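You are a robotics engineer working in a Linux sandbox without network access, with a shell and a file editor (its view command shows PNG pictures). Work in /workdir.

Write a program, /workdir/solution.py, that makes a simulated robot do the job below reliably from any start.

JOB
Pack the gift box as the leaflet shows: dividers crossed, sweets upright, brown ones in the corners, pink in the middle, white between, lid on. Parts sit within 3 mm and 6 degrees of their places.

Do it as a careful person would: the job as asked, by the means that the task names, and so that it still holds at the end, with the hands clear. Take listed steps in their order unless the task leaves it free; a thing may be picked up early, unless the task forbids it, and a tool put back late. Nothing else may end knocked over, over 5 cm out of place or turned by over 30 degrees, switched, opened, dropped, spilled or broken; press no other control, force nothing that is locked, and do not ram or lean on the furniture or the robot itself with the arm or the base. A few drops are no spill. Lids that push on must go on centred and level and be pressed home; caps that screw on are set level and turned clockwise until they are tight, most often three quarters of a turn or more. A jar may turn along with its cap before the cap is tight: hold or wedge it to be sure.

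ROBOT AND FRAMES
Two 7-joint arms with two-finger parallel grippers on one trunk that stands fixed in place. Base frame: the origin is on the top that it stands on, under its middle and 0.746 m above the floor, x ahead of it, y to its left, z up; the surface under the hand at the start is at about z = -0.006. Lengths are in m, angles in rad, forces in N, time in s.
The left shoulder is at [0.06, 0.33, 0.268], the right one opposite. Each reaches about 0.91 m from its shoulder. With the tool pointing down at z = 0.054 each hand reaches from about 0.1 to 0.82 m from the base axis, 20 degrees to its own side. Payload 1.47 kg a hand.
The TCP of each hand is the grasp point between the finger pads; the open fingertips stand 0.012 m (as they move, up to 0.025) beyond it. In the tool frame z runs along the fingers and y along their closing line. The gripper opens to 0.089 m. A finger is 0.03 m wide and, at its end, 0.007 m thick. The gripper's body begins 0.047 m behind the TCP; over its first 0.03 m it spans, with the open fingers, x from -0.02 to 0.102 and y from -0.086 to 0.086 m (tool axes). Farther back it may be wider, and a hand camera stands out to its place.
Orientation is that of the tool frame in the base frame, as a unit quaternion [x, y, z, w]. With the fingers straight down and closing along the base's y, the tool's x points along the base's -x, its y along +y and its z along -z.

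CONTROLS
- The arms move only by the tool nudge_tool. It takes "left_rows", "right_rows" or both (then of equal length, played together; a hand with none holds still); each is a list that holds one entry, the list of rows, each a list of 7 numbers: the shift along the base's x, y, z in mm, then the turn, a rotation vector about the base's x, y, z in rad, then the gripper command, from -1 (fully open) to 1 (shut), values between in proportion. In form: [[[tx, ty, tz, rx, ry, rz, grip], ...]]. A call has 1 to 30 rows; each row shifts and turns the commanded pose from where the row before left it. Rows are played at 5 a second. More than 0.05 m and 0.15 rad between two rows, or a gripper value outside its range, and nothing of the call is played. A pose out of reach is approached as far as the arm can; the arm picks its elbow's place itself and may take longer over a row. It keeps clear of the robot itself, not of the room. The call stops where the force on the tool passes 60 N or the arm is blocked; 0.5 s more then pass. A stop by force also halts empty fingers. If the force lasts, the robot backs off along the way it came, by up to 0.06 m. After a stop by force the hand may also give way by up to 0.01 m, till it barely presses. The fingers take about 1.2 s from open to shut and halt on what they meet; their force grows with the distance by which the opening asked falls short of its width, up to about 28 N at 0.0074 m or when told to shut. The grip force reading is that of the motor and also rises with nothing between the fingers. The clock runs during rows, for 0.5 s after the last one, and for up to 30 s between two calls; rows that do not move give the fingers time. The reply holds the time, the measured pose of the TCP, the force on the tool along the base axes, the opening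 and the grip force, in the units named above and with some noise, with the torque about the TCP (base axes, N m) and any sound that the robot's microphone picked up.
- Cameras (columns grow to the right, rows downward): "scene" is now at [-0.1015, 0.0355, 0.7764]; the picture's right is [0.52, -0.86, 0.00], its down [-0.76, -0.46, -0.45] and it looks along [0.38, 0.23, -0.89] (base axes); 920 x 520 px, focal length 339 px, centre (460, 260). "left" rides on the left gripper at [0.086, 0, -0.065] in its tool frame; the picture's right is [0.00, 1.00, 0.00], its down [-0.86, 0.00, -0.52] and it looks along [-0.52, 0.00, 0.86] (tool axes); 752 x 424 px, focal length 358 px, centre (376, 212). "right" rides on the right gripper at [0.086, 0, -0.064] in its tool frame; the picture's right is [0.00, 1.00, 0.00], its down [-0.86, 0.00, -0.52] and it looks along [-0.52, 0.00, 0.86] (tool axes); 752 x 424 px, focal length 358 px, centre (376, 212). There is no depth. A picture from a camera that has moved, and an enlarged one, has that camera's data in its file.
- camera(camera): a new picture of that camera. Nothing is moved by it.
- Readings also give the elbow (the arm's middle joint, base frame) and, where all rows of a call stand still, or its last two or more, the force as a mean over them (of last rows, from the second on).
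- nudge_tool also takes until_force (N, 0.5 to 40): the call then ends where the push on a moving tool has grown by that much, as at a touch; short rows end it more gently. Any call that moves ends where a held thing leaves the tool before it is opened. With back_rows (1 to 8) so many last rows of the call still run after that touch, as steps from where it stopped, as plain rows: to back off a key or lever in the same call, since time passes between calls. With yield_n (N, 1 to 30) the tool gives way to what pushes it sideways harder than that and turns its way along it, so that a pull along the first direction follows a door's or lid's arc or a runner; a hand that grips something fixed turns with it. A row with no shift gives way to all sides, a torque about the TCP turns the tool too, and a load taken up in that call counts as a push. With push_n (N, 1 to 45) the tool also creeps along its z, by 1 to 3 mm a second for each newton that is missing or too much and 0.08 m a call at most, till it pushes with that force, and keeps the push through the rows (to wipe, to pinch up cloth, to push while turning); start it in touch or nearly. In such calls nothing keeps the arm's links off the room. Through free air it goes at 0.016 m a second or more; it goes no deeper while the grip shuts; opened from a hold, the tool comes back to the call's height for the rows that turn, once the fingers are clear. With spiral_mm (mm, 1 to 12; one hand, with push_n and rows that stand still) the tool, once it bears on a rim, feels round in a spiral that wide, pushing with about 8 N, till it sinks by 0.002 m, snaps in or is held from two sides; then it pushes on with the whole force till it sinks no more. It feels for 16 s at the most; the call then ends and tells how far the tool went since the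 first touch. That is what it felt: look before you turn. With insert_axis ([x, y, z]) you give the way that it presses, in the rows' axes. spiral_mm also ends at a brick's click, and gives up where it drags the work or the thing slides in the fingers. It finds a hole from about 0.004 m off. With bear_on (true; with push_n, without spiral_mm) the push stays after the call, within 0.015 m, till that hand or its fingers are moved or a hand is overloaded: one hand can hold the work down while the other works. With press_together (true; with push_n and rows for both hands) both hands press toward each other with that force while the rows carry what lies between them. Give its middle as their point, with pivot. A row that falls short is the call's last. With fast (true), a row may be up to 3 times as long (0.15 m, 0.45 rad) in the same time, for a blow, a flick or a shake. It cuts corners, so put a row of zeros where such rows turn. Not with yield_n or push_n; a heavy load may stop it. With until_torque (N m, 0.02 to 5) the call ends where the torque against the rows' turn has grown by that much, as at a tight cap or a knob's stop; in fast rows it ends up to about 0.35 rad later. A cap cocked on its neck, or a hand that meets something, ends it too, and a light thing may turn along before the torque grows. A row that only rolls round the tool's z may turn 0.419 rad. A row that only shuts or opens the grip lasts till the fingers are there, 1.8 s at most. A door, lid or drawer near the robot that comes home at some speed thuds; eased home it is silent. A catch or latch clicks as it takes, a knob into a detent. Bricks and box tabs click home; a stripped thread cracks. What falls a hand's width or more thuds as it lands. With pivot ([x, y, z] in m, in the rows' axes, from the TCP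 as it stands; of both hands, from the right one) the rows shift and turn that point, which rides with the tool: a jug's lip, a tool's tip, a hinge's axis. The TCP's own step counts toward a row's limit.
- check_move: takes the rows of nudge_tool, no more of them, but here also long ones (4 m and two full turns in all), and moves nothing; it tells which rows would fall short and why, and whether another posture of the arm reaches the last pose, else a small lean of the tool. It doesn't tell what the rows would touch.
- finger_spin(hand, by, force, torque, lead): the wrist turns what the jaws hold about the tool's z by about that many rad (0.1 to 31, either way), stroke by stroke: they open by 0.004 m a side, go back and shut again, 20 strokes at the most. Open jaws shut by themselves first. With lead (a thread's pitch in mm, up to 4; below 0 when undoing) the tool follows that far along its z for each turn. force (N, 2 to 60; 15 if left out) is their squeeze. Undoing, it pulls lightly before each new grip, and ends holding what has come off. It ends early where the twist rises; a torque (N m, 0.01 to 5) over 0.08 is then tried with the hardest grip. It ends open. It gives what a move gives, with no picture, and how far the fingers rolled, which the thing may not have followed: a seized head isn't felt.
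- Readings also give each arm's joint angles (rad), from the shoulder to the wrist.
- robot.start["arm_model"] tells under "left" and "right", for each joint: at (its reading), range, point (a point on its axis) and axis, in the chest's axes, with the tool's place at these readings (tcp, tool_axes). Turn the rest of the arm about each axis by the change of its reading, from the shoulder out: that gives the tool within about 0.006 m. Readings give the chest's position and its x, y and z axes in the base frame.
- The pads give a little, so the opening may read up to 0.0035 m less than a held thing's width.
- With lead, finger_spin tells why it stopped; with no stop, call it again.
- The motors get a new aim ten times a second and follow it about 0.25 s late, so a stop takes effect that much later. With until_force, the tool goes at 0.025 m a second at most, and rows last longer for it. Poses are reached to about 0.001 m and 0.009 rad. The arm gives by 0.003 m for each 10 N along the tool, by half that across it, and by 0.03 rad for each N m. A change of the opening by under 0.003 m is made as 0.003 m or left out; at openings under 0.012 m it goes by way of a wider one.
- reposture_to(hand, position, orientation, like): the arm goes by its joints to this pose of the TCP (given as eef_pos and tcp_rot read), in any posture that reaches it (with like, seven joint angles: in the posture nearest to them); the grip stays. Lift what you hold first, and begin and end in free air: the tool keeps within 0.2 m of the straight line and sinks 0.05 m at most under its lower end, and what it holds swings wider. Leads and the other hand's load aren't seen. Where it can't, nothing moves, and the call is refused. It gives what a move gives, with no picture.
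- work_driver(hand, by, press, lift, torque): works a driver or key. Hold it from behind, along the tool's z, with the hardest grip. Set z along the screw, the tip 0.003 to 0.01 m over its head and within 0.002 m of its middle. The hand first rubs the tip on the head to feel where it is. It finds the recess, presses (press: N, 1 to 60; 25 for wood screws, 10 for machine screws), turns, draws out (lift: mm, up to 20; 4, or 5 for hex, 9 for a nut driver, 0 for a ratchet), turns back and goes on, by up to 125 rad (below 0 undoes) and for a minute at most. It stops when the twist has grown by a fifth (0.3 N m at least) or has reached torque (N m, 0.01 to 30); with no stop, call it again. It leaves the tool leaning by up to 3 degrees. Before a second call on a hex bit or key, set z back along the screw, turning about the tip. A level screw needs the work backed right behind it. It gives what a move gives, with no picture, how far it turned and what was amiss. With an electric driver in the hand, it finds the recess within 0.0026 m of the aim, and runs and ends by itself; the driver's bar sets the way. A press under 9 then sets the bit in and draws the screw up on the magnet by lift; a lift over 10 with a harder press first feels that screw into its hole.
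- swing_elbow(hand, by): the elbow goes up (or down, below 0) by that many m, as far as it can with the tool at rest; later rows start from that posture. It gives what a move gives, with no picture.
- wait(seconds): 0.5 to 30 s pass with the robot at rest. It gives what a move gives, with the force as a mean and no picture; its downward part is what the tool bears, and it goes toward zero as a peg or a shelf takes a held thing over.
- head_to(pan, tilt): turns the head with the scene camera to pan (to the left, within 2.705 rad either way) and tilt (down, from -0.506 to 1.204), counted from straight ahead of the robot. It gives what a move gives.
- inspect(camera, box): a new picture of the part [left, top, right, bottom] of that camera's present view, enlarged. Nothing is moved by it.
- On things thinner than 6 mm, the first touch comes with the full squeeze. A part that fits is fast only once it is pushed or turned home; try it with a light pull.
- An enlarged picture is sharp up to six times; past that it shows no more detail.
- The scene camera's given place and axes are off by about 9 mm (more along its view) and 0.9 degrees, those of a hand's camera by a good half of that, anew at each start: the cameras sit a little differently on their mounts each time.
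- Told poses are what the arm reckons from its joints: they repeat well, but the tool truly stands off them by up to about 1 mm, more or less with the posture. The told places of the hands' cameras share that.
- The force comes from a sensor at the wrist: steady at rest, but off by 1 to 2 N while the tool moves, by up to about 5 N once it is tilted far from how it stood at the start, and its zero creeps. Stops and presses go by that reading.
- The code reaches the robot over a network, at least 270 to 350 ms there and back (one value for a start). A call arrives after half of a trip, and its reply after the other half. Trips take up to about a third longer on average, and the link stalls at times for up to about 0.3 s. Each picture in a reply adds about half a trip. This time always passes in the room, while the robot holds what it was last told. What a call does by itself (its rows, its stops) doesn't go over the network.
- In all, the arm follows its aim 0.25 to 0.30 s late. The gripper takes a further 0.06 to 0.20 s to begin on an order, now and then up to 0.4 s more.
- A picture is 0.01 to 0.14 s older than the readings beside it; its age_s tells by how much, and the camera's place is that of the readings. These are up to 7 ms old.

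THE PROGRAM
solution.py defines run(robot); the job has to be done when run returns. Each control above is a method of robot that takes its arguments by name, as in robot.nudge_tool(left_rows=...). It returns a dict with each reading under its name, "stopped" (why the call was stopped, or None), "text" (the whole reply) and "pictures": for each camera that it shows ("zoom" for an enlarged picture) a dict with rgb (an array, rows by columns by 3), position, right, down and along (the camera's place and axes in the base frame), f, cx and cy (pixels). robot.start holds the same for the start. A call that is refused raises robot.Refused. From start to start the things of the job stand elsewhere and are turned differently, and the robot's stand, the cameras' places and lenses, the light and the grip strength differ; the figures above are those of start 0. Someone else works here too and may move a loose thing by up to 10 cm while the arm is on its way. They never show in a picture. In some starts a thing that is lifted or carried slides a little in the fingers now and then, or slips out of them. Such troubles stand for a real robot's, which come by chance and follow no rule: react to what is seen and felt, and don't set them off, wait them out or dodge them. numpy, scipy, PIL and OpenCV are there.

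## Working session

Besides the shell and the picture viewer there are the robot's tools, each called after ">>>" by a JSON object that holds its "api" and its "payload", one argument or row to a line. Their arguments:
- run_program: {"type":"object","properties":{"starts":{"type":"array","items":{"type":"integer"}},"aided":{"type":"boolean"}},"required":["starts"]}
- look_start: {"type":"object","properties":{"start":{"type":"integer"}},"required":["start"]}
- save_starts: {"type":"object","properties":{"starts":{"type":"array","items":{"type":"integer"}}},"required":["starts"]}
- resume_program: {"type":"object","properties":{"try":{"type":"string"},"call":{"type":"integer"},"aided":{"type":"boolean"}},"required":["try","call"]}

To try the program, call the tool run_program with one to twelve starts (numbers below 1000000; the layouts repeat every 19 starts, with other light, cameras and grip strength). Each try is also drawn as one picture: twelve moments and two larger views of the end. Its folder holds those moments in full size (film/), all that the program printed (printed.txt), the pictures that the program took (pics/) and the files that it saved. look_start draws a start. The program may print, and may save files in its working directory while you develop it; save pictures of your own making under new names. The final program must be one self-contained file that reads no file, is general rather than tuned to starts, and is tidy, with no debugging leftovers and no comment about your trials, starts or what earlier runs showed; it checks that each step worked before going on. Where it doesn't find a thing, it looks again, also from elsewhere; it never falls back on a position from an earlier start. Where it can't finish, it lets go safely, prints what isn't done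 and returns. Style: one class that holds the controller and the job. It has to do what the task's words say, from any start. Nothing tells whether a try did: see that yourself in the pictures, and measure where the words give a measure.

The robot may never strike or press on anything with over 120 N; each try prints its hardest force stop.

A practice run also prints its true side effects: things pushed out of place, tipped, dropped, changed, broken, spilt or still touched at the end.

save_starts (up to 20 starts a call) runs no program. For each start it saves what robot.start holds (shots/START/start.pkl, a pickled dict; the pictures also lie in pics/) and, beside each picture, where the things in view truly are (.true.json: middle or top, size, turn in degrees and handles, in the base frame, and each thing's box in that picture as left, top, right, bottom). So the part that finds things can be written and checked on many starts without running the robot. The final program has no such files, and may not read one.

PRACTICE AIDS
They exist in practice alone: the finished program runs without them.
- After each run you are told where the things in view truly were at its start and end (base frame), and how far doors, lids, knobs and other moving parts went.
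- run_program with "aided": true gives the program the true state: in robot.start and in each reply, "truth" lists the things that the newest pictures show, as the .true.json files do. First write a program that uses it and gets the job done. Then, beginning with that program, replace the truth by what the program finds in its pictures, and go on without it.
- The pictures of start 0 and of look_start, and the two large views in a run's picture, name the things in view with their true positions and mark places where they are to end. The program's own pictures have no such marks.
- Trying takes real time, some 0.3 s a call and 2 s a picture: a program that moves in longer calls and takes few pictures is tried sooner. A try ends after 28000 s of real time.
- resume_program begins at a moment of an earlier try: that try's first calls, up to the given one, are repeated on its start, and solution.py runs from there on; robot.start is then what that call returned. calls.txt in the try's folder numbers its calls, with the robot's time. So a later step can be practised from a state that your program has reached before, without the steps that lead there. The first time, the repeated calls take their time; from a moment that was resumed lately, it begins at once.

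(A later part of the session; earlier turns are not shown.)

```bash
cd /workdir && ls && ls dev && wc -l dev/*.py && cat dev/build.sh
```

```text
dev
pics
runs
shots
solution.py
start0
ba.pkl
ba.py
ba2.pkl
ba2.py
base.py
build.sh
collect.py
dbg.sh
debug.py
job.py
lg.py
m1.py
m2.py
mont.py
q.py
show.py
t3.py
t4.py
t5.py
tc.py
tc2.py
th.py
tv.py
vision.py
x1.py
x2.py
x3.py
   61 dev/ba.py
   56 dev/ba2.py
   40 dev/base.py
   67 dev/collect.py
   76 dev/debug.py
  477 dev/job.py
   17 dev/lg.py
   29 dev/m1.py
    9 dev/m2.py
   11 dev/mont.py
   14 dev/q.py
   11 dev/show.py
   20 dev/t3.py
   15 dev/t4.py
   24 dev/t5.py
   20 dev/tc.py
   26 dev/tc2.py
   25 dev/th.py
   28 dev/tv.py
  548 dev/vision.py
    1 dev/x1.py
   39 dev/x2.py
   19 dev/x3.py
 1633 total
#!/bin/sh
# build.sh [extra files...]: vision + job + extras -> solution.py
cd /workdir && cat dev/vision.py dev/job.py "$@" > solution.py && python -m py_compile solution.py && rm -rf __pycache__ && wc -l solution.py
```

```bash
cd /workdir && cat dev/vision.py
```

```text
"""Packs the gift box: crossed dividers, nine sweets by colour, then the lid.

A thing's pose is [x, y, z, yaw, pitch, roll] in the base frame. Things are found by
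matching templates in top views and measured by fitting their outlines to edges.
"""
from itertools import product
from types import SimpleNamespace

import cv2
import numpy as np
from scipy.ndimage import gaussian_filter1d
from scipy.optimize import least_squares
from scipy.spatial.transform import Rotation

MM = 0.001
QUARTER = np.pi / 2

# The box and the lid are measured from the middle of their foot.
BOX_OUTER, BOX_INNER, BOX_TOP, BOX_FLOOR = 75 * MM, 71.8 * MM, 39.5 * MM, 4 * MM
CELL = 48 * MM
LID_HALF, LID_TOP, RIBBON_HALF, BOW_WIDTH = 79 * MM, 20.5 * MM, 9 * MM, 37.6 * MM
# A divider is measured from its middle, a sweet from the middle of its ball.
DIVIDER_HALF = np.array([71, 1, 11]) * MM
DIVIDER_IN_RACK = 17 * MM
BALL, CUP_RIM, CUP_FOOT = 14.6 * MM, 16 * MM, 11.3 * MM
RIM_BELOW, FOOT_BELOW = 1.8 * MM, 16.6 * MM
TRAY_FLOOR = 4.3 * MM


# ---------------------------------------------------------------- geometry

def turned(yaw, pitch=0.0, roll=0.0):
    return Rotation.from_euler("ZYX", [yaw, pitch, roll]).as_matrix()


def placed(pose, points):
    """Points of a thing's own frame in the base frame."""
    return pose[:3] + np.asarray(points) @ turned(*pose[3:]).T


def within(pose, points):
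    """Points of the base frame in a thing's own frame."""
    return (np.asarray(points) - pose[:3]) @ turned(*pose[3:])


def pose_of(x=0.0, y=0.0, z=0.0, yaw=0.0, pitch=0.0, roll=0.0):
    return np.array([x, y, z, yaw, pitch, roll], float)


def joined(*poses):
    """The last pose in the frame that the first is given in; each is given in the one before."""
    place, turn = np.zeros(3), np.eye(3)
    for pose in poses:
        place, turn = place + turn @ pose[:3], turn @ turned(*pose[3:])
    return np.r_[place, Rotation.from_matrix(turn).as_euler("ZYX")]


def inverse(pose):
    return np.r_[within(pose, np.zeros(3)), Rotation.from_matrix(turned(*pose[3:]).T).as_euler("ZYX")]


def raised(pose, by):
    return pose + pose_of(z=by)


def wrapped(angle, period=2 * np.pi):
    return (angle + period / 2) % period - period / 2


def unit(vectors):
    return vectors / (np.linalg.norm(vectors, axis=-1, keepdims=True) + 1e-12)


def apart(a, b):
    return float(np.hypot(a[0] - b[0], a[1] - b[1]))


def project(view, points, lens=None):
    """Pixels of points. A lens holds the camera's shift, turn and focal length error."""
    lens = view.lens if lens is None else lens
    local = ((points - view.origin) @ view.axes - lens[:3]) @ cv2.Rodrigues(lens[3:6])[0]
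    depth = np.maximum(local[..., 2:], 1e-3)
    return local[..., :2] / depth * view.focal * (1 + lens[6]) + view.centre


def eye(view):
    return view.origin + view.axes @ view.lens[:3]


def seen_from(pose, view):
    """The same view, with its camera given in a pose's frame."""
    moved = {"origin": within(pose, view.origin), "axes": turned(*pose[3:]).T @ view.axes}
    return SimpleNamespace(**{**vars(view), **moved})


def in_sight(view, pixels):
    """Which pixels lie within the picture and are not hidden by the fingers."""
    column, row = np.moveaxis(pixels.round().clip(0, np.array(view.clear.shape[::-1]) - 1).astype(int), -1, 0)
    return view.clear[row, column] > 0


def hide_fingers(view, hand, opening):
    """Marks what the fingers of the hand that carries the camera hide."""
    shortfall = np.interp(opening / MM, [30, 45, 60, 89], [0, 1.5, 4, 13])
    for way, (half, thickness, start) in product((-1, 1), ((16.5, 8, 1), (11, 16, 8), (12, 22, 32))):
        corners = product((-half, half), way * (opening / MM / 2 + np.array([-0.5, thickness])),
                          shortfall + np.array([start, 65]))
        pixels = project(view, placed(hand, np.array(list(corners)) * MM))
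        cv2.fillConvexPoly(view.clear, cv2.convexHull(pixels.round().astype(np.int32)), 0)


# ---------------------------------------------------------------- colours

def make_view(picture, lens):
    """A picture with its camera, balanced so that the bright greys come out as 1."""
    rgb = np.asarray(picture["rgb"], np.float32)
    some = rgb[::4, ::4].reshape(-1, 3) + 1
    some = some[some.sum(1) >= np.percentile(some.sum(1), 40)]
    some = some[some.min(1) >= np.median(some.min(1))]
    axes = np.array([picture["right"], picture["down"], picture["along"]], float).T
    return SimpleNamespace(
        rgb=rgb / np.median(some, axis=0), lens=lens, focal=picture["f"],
        clear=np.pad(np.ones(np.array(rgb.shape[:2]) - 4, np.uint8), 2),
        origin=np.array(picture["position"], float),
        axes=Rotation.from_matrix(axes).as_matrix(),
        centre=np.array([picture["cx"], picture["cy"]]) - 0.5)


def sample(image, pixels):
    pixels = pixels.astype(np.float32)
    return cv2.remap(image, pixels[..., 0], pixels[..., 1], cv2.INTER_LINEAR,
                     borderMode=cv2.BORDER_REPLICATE)


def ramp(value, zero, one):
    return np.clip((value - zero) / (one - zero), 0, 1)


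def lightness(rgb):
    return (rgb[..., 0] + rgb[..., 1]) / 2


def yellowness(rgb):
    return 1.5 * rgb[..., 1] - rgb[..., 2] - 0.5 * rgb[..., 0]


def navy(rgb):
    light = lightness(rgb)
    return ramp((rgb[..., 2] - light) / (rgb[..., 2] + 0.05), 0.08, 0.25) * ramp(light, 0.75, 0.55)


def gold(rgb):
    return ramp(yellowness(rgb) / (np.minimum(rgb[..., 1], 0.8) + 0.08), 0.13, 0.25)


def pink(rgb):
    red = (rgb[..., 0] - rgb[..., 1]) / (rgb[..., 0] + 0.3)
    return ramp(red, 0.17, 0.27) * ramp(rgb[..., 2] / (rgb[..., 1] + 0.01), 0.85, 1.0)


def brown(rgb):
    return ramp(lightness(rgb), 0.55, 0.4) * ramp((rgb[..., 0] + 0.02) / (rgb[..., 2] + 0.02), 0.9, 1.15)


# ---------------------------------------------------------------- outlines
# An outline holds, for each sample: the point, the way along the edge and the way out.

def edge(start, end, outward, count):
    start, end = np.asarray(start, float), np.asarray(end, float)
    points = np.linspace(start, end, count)
    return np.stack(np.broadcast_arrays(points, unit(end - start), np.asarray(outward, float)), 1)


def seen_edge(start, end, body, viewer, count):
    """An edge whose way out leads, as the viewer sees it, away from the point `body`."""
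    start, end = np.asarray(start, float), np.asarray(end, float)
    across = unit(np.cross(end - start, start - viewer))
    return edge(start, end, across * np.sign(across @ (start - body)), count)


def on_four_sides(side_outline, viewer):
    turns = [turned(k * QUARTER) for k in range(4)]
    return np.concatenate([part @ turn.T for turn in turns for part in side_outline(viewer @ turn)])


def box_outline(viewer):
    def line(half, z, way):
        return edge([half, -0.93 * half, z], [half, 0.93 * half, z], [way, 0, 0], 28)

    def side(viewer):
        return [line(BOX_OUTER, 0 if viewer[0] > BOX_OUTER else BOX_TOP, 1),
                line(BOX_INNER, BOX_TOP - 1.2 * MM if viewer[0] > BOX_INNER else BOX_FLOOR, -1)]
    return on_four_sides(side, viewer)


def lid_outline(viewer):
    def side(viewer):
        z = 0.5 * MM if viewer[0] > LID_HALF else LID_TOP
        for way in (-1, 1):
            yield edge([LID_HALF, way * 13 * MM, z], [LID_HALF, way * 75 * MM, z], [1, 0, 0], 14)
            yield edge([30 * MM, way * RIBBON_HALF, LID_TOP], [75 * MM, way * RIBBON_HALF, LID_TOP],
                       [0, -way, 0], 8)
    return on_four_sides(side, viewer)


def divider_outline(viewer):
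    """The edges between a face that looks at the viewer and one that looks away, and the top corners."""
    parts = []
    for along, count in ((0, 30), (1, 3), (2, 6)):
        first, second = [axis for axis in range(3) if axis != along]
        for a, b in ((-1, -1), (-1, 1), (1, -1), (1, 1)):
            facing = a * viewer[first] > DIVIDER_HALF[first], b * viewer[second] > DIVIDER_HALF[second]
            if facing[0] != facing[1] or (along == 1 and facing[1]):
                ends = np.zeros((2, 3))
                ends[:, first], ends[:, second] = a, b
                ends[:, along] = np.array([-1, 1]) * (1 - 2.2 / count)
                parts.append(seen_edge(*(ends * DIVIDER_HALF), np.zeros(3), viewer, count))
    return np.concatenate(parts)


def round_outline(viewer, points_for):
    """The outline of a sweet, whose points follow from the normals that graze its ball."""
    sight = unit(viewer)
    first = unit(np.cross(sight, [0.31, 0.95, 0.02]))
    angles = np.linspace(0, 2 * np.pi, 60, endpoint=False)[:, None]
    outward = np.cos(angles) * first + np.sin(angles) * np.cross(sight, first)
    grazing = unit(outward + sight * BALL / np.linalg.norm(viewer))
    return np.stack([points_for(grazing, unit(grazing * [1, 1, 0])), np.cross(sight, outward), outward], 1)


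def hull_outline(viewer):
    """The hull of a sweet's ball and its paper cup."""
    def points_for(grazing, level):
        options = np.array([BALL * grazing, CUP_RIM * level - [0, 0, RIM_BELOW],
                            CUP_FOOT * level - [0, 0, FOOT_BELOW]])
        return options[(options * grazing).sum(2).argmax(0), np.arange(len(level))]
    return round_outline(viewer, points_for)


def ball_outline(viewer):
    """What the paper cup leaves to be seen of a sweet's ball."""
    def points_for(grazing, level):
        covered = BALL * grazing[:, 2:] < -RIM_BELOW
        return np.where(covered, BALL * level - [0, 0, RIM_BELOW], BALL * grazing)
    return round_outline(viewer, points_for)


def finger_outline(opening):
    """The fingertips, from the middle of their ends, with the camera toward -x."""
    parts = []
    for way in (-1, 1):
        scale, pad = np.array([1, way, 1]) * MM, [0, way * opening / 2, 0]
        for start, end, outward in (([-15.4, 2.9, 2.6], [-15.4, 5.7, 2.6], [-1, 0, 0]),
                                    ([-15.4, 7, 4.5], [-15.4, 7, 14], [0, way, 0]),
                                    ([-11, -0.45, 3.2], [11, -0.45, 3.2], [0, -way, 0])):
            parts.append(edge(start * scale + pad, end * scale + pad, outward, 10))
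    return np.concatenate(parts)


# A contrast rates how much each place along a line across the outline looks like its edge.

def navy_contrast(slope, inner):
    cool = ramp(inner[..., 0] / (inner[..., 2] + 0.02), 1.35, 1.1) * ramp(lightness(inner), 0.75, 0.55)
    return (2 * slope[..., 0] - 1.2 * slope[..., 2]) * cool


def gold_contrast(slope, inner):
    return -2.5 * yellowness(slope) * ramp(gold(inner), 0.0, 0.3)


def black_contrast(slope, inner):
    return lightness(slope) * ramp(lightness(inner), 0.55, 0.35)


def brown_contrast(slope, inner):
    return (slope[..., 2] - 0.4 * slope[..., 0]) / (0.5 * lightness(inner) + 0.15) * ramp(brown(inner), 0.0, 0.5)


def white_contrast(slope, inner):
    return np.maximum(-lightness(slope), 0.5 * lightness(slope)) * ramp(lightness(inner), 0.25, 0.45)


def pink_contrast(slope, inner):
    return (2 * slope[..., 1] - 1.5 * slope[..., 0] - 0.5 * slope[..., 2]) * 1.5 * ramp(pink(inner), 0.0, 0.3)


BOX = SimpleNamespace(outline=box_outline, contrast=navy_contrast)
LID = SimpleNamespace(outline=lid_outline, contrast=navy_contrast)
DIVIDER = SimpleNamespace(outline=divider_outline, contrast=gold_contrast)
SWEETS = {"brown": SimpleNamespace(outline=hull_outline, contrast=brown_contrast),
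          "white": SimpleNamespace(outline=ball_outline, contrast=white_contrast),
          "pink": SimpleNamespace(outline=ball_outline, contrast=pink_contrast)}


# ---------------------------------------------------------------- fitting

def match(view, model, pose, reach):
    """Finds the edges of the picture that lie within `reach` of a thing's outline."""
    local = model.outline(within(pose, eye(view)))
    pixels, ahead, beyond = (project(view, placed(pose, local[:, 0] + step * MM))
                             for step in (0, local[:, 1], local[:, 2]))
    along = unit(ahead - pixels)
    normal = along[:, ::-1] * [-1, 1]
    normal *= np.sign(((beyond - pixels) * normal).sum(1))[:, None]
    scale = view.focal / np.linalg.norm(pose[:3] - eye(view))
    span = max(2.0, reach * scale)
    steps = np.arange(-np.ceil(span) - 3, np.ceil(span) + 3.1, 0.5)
    lines = pixels[:, None] + steps[:, None] * normal[:, None]
    profile = np.mean([sample(view.rgb, lines + k * along[:, None]) for k in (-1.5, -0.5, 0.5, 1.5)], 0)
    slope = gaussian_filter1d(profile, 1.8, axis=1, order=1) * 2
    inner = np.roll(gaussian_filter1d(profile, 1.5, axis=1), 4, axis=1)
    strength = model.contrast(slope, inner)
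    peaks = (strength >= np.roll(strength, 1, 1)) & (strength > np.roll(strength, -1, 1))
    nearness = (abs(steps) <= span) * (1 - 0.5 * (steps / span) ** 2)
    rated = strength * peaks * nearness * in_sight(view, lines)
    best = rated.argmax(1).clip(1, len(steps) - 2)
    before, top, after = (strength[np.arange(len(best)), best + k] for k in (-1, 0, 1))
    offset = steps[best] + 0.25 * (before - after) / np.minimum(before - 2 * top + after, -1e-9)
    found = rated.max(1) > 0.015
    return SimpleNamespace(
        view=view, points=local[found, 0], normal=normal[found], offset=offset[found], span=span,
        pixels=(pixels + offset[:, None] * normal)[found], scale=scale,
        shown=int(in_sight(view, pixels).sum()), total=len(local))


def misses(edges, pose, lens=None):
    """How far the matched edges lie from the outline, in units of their usual scatter."""
    pixels = project(edges.view, placed(pose, edges.points), lens)
    return ((pixels - edges.pixels) * edges.normal).sum(1) / (edges.span / 4)


def solve(residuals, guess, prior, spread, robust=True):
    """Robust least squares, drawn toward the prior. A spread of zero holds a value fixed."""
    free = spread > 0

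    def full(steps):
        values = prior.copy()
        values[free] += steps * spread[free]
        return values

    def terms(steps):
        errors = residuals(full(steps))
        return np.r_[np.sign(errors) * np.sqrt(np.log1p(errors ** 2)) if robust else errors, steps]
    start = (guess - prior)[free] / spread[free]
    return full(least_squares(terms, start, max_nfev=12, ftol=1e-4).x)


def fit(views, model, prior, spread, reach=6 * MM):
    """The pose that fits the views best, and the share of the outline that bears it out."""
    prior, spread = np.array(prior, float), np.array(spread, float)
    pose = prior
    for share in (1, 0.6, 0.3, 0.15, 0.1):
        matches = [match(view, model, pose, max(reach * share, 1.2 * MM)) for view in views]
        pose = solve(lambda p: np.concatenate([misses(m, p) for m in matches]), pose, prior, spread)
    return pose, min(support(view, model, pose) for view in views)


def best_fit(view, model, guesses, spread, reach):
    return max((fit([view], model, guess, spread, reach) for guess in guesses), key=lambda result: result[1])


def support(view, model, pose):
    edges = match(view, model, pose, 1.2 * MM)
    close = abs(edges.offset) < max(1.0, 0.8 * MM * edges.scale)
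    return close.sum() / max(edges.shown, 0.6 * edges.total)


def fit_lens(views, box, fingers, opening):
    """A hand camera's errors and the box's pose, from views of the box; the last shows the fingers."""
    jaws = SimpleNamespace(outline=lambda viewer: finger_outline(opening), contrast=black_contrast)
    prior = np.r_[np.zeros(7), box]
    spread = np.r_[[5 * MM] * 3, [0.012] * 3, 0.015, 0.02, 0.02, 0.02, 0.1, 0, 0]
    values = prior
    poses = [fit([view], BOX, box, [0.01, 0.01, 0.01, 0.03, 0.01, 0.01])[0] for view in views]
    guesses = [joined(fingers, pose_of(x * MM, y * MM)) for x in range(-12, 13, 4) for y in range(-12, 13, 4)]
    tips, _ = best_fit(views[-1], jaws, guesses, [5 * MM] * 3 + [0.012, 0, 0], 4 * MM)
    for reach in (1.2 * MM, 1.2 * MM, 0.6 * MM):
        matches = [match(view, BOX, pose, reach) for view, pose in zip(views, poses)]
        held = match(views[-1], jaws, tips, reach)
        values = solve(lambda v: np.concatenate([misses(m, v[7:], v[:7]) for m in matches]
                                                + [misses(held, fingers, v[:7])]),
                       values, prior, spread, robust=values is not prior)
        poses, tips = [values[7:]] * len(views), fingers
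        for view in views:
            view.lens = values[:7]
    share = min([support(view, BOX, values[7:]) for view in views] + [support(views[-1], jaws, fingers)])
    return values[:7], values[7:], share


# ---------------------------------------------------------------- searching

def top_view(view, area, z, step):
    """The picture laid onto the level plane at height z, and where it covers that."""
    xs, ys = (np.arange(area[k] - area[2], area[k] + area[2], step) for k in (0, 1))
    points = np.stack(np.broadcast_arrays(xs[:, None], ys[None, :], z), -1)
    pixels = project(view, points)
    blur = 0.4 * step * view.focal / np.linalg.norm(eye(view) - [area[0], area[1], z])
    rgb = sample(cv2.GaussianBlur(view.rgb, (0, 0), max(blur, 0.5)), pixels)
    return SimpleNamespace(rgb=rgb, covered=in_sight(view, pixels), points=points)


def summits(score, count, radius, least):
    """Indices of the highest places of a map that lie at least `radius` cells apart."""
    score = score.astype(np.float32)
    for _ in range(count):
        row, column = np.unravel_index(score.argmax(), score.shape)
        if score[row, column] < least:
            return
        yield row, column
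        cv2.circle(score, (int(column), int(row)), int(radius), -1.0, -1)


def scan(view, area, z, colour, template, yaws, count, step=2 * MM):
    """Poses where a template, given as weighted regions, best matches a colour's map."""
    top = top_view(view, area, z, step)
    image = (colour(top.rgb) * top.covered).astype(np.float32)
    ticks = np.arange(-round(0.13 / step), round(0.13 / step) + 1) * step
    scores = []
    for yaw in yaws:
        x = np.cos(yaw) * ticks[:, None] + np.sin(yaw) * ticks[None, :]
        y = np.cos(yaw) * ticks[None, :] - np.sin(yaw) * ticks[:, None]
        kernel = sum(weight * region / region.sum() for weight, region in template(abs(x) / MM, abs(y) / MM))
        scores.append(cv2.filter2D(image, -1, kernel.astype(np.float32), borderType=cv2.BORDER_CONSTANT))
    best = np.argmax(scores, axis=0)
    return [np.r_[top.points[at], yaws[best[at]], 0, 0]
            for at in summits(np.max(scores, axis=0), count, 0.028 / step, 0.15)]


def box_template(x, y):
    ring = np.maximum(x, y)
    return ((1, (ring > 70) & (ring < 75)), (-0.6, (ring > 77) & (ring < 86)), (-0.8, ring < 50))


def lid_template(x, y):
    ring, cross = np.maximum(x, y), np.minimum(x, y)
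    return ((1, (ring < 78) & (cross > 11)), (-0.5, (ring > 81) & (ring < 91)), (-0.7, (ring < 78) & (cross < 8)))


def divider_template(x, y):
    return ((1, (x < 70) & (y < 1.5)), (-0.8, (x < 70) & (y > 5) & (y < 9)), (-0.4, (x > 74) & (x < 88) & (y < 4)))


TABLE_AREA = (0.3, 0.12, 0.6)
LEVEL = [0.02, 0.02, 0.008, 0.2, 0, 0]
SLIDING = [0.02, 0.02, 0, 0.2, 0, 0]


def find_square(view, area, table, model):
    """The pose of the box or the lid in the area (x, y, half width), or None."""
    template, height = (box_template, BOX_TOP) if model is BOX else (lid_template, LID_TOP)
    yaws = np.arange(0, QUARTER, np.radians(5))
    for guess in scan(view, area, table + height, navy, template, yaws, 3):
        guess[2] = table
        pose, _ = fit([view], model, guess, LEVEL, 10 * MM)
        pose, share = fit([view], model, pose, LEVEL, 3 * MM)
        if share > 0.45:
            return pose
    return None


def slid_to_gold(view, pose):
    """A divider's pose, slid along its length until its top edge covers the most gold."""
    ticks = np.arange(-151, 152) * MM
    pixels = project(view, placed(pose, np.outer(ticks, [1, 0, 0]) + [0, 0, DIVIDER_HALF[2] - 0.5 * MM]))
    rgb = sample(view.rgb, pixels[None])[0]
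    votes = (2 * ramp(gold(rgb), 0, 0.6) - 1) * (in_sight(view, pixels) & (lightness(rgb) > 0.3))
    sums = np.convolve(votes, np.ones(143), "valid")
    return joined(pose, pose_of(np.median(ticks[71:-71][sums > sums.max() - 0.5])))


def slid_to_corners(view, pose, reach):
    """A divider's pose, slid along its length until the gold drops off most at its corners."""
    shifts = np.arange(-reach, reach, 0.1 * MM)
    score = 0
    for end, level in product((-1, 1), (-1, 1)):
        corners = DIVIDER_HALF * [end, 0, level * 0.97] + np.outer(shifts, [1, 0, 0])
        pixels = project(view, placed(pose, [corners + [way * end * 0.5 * MM, 0, 0] for way in (-1, 1)]))
        inside, outside = yellowness(sample(view.rgb, pixels)).clip(0)
        score += np.sqrt((inside - outside).clip(0.01)) * in_sight(view, pixels[1, len(shifts) // 2])
    return joined(pose, pose_of(shifts[np.argmax(gaussian_filter1d(score, 3) - abs(shifts))]))


def find_dividers(view, area, z, spread):
    """The poses of the dividers that stand in the area with their middle at about z."""
    found = []
    yaws = np.arange(0, np.pi, np.radians(2))
    for guess in scan(view, area, z + 8 * MM, gold, divider_template, yaws, 10, 1.5 * MM):
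        guess[2] = z
        guess[[0, 1, 3]] = fit([view], DIVIDER, guess, SLIDING, 8 * MM)[0][[0, 1, 3]]
        pose, _ = fit([view], DIVIDER, slid_to_gold(view, guess), spread, 4 * MM)
        pose, share = fit([view], DIVIDER, slid_to_corners(view, pose, 5 * MM), spread, 1.2 * MM)
        beside = [[x, y, -DIVIDER_HALF[2]] for x in np.linspace(-0.06, 0.06, 13) for y in (-0.025, 0.025)]
        if share > 0.6 and navy(sample(view.rgb, project(view, placed(pose, [beside])))).mean() < 0.25:
            found.append((share, pose))
    kept = []
    for share, pose in sorted(found, key=lambda item: -item[0]):
        if all(abs(within(other, pose[:3])[1]) > 0.012 or apart(other, pose) > 0.12 for other in kept):
            kept.append(pose)
    return kept


def notch_depth(view, pose):
    """How plainly a divider's top edge is broken where the slots belong."""
    def colours(xs):
        points = [[[way * x * MM, 0, DIVIDER_HALF[2] - down * MM] for x in xs for down in (0, 0.5, 1)]
                  for way in (-1, 1)]
        return np.log(sample(view.rgb, project(view, placed(pose, points))).mean(1) + 0.05)
    plain = colours((16, 18, 30, 32))
    return max(np.linalg.norm(colours((x - 0.7, x, x + 0.7)) - plain, axis=1).mean() for x in (22.5, 24, 25.5))


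def sweet_kind(view, pose):
    """'pink', 'white' or 'brown' by the colour of the ball's cap, or None."""
    cap = unit(unit(within(pose, eye(view))) + [0, 0, 0.6])
    grid = np.mgrid[-1:1:5j, -1:1:5j, -1:1:5j].reshape(3, -1).T
    rgb = sample(view.rgb, project(view, placed(pose, BALL * unit(cap + 0.4 * grid)))[None])[0]
    plain = (1 - gold(rgb)) * (1 - navy(rgb)) * (1 - pink(rgb))
    shares = {"pink": pink(rgb).mean(),
              "white": (plain * (lightness(rgb) > 0.5)).mean(),
              "brown": (plain * brown(rgb) * (rgb[:, 0] > 1.08 * rgb[:, 1])).mean()}
    kind = max(shares, key=shares.get)
    return kind if shares[kind] > 0.5 else None


def find_sweets(view, area, z, count=14):
    """(kind, pose, support) of the upright sweets in the area with their middle at about z."""
    step = 1.5 * MM
    top = top_view(view, area, z, step)
    image = cv2.GaussianBlur(np.log(top.rgb + 0.15), (0, 0), 0.7)
    slopes = np.gradient(image, axis=(0, 1))
    score = np.zeros(image.shape[:2], np.float32)
    angles = np.linspace(0, 2 * np.pi, 20, endpoint=False)
    for cos, sin in zip(np.cos(angles), np.sin(angles)):
        across = np.linalg.norm(cos * slopes[0] + sin * slopes[1], axis=2)
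        along = np.linalg.norm(cos * slopes[1] - sin * slopes[0], axis=2)
        rim = ramp(across - 1.5 * along, 0.02, 0.15) * top.covered
        score += np.max([np.roll(rim, (-round(r * cos), -round(r * sin)), (0, 1))
                         for r in np.array([14.5, 16, 17.5, 19]) * MM / step], axis=0) / len(angles)
    found = []
    for at in summits(score, count, 0.025 / step, 0.5):
        guess = np.r_[top.points[at], 0, 0, 0]
        kind = sweet_kind(view, guess)
        if kind is None:
            continue
        pose, share = fit([view], SWEETS[kind], guess, [0.01, 0.01, 0.001, 0, 0, 0], 4 * MM)
        if share > 0.5:
            found.append(SimpleNamespace(kind=kind, pose=pose, share=share))
    return sorted(found, key=lambda sweet: -sweet.share)
```

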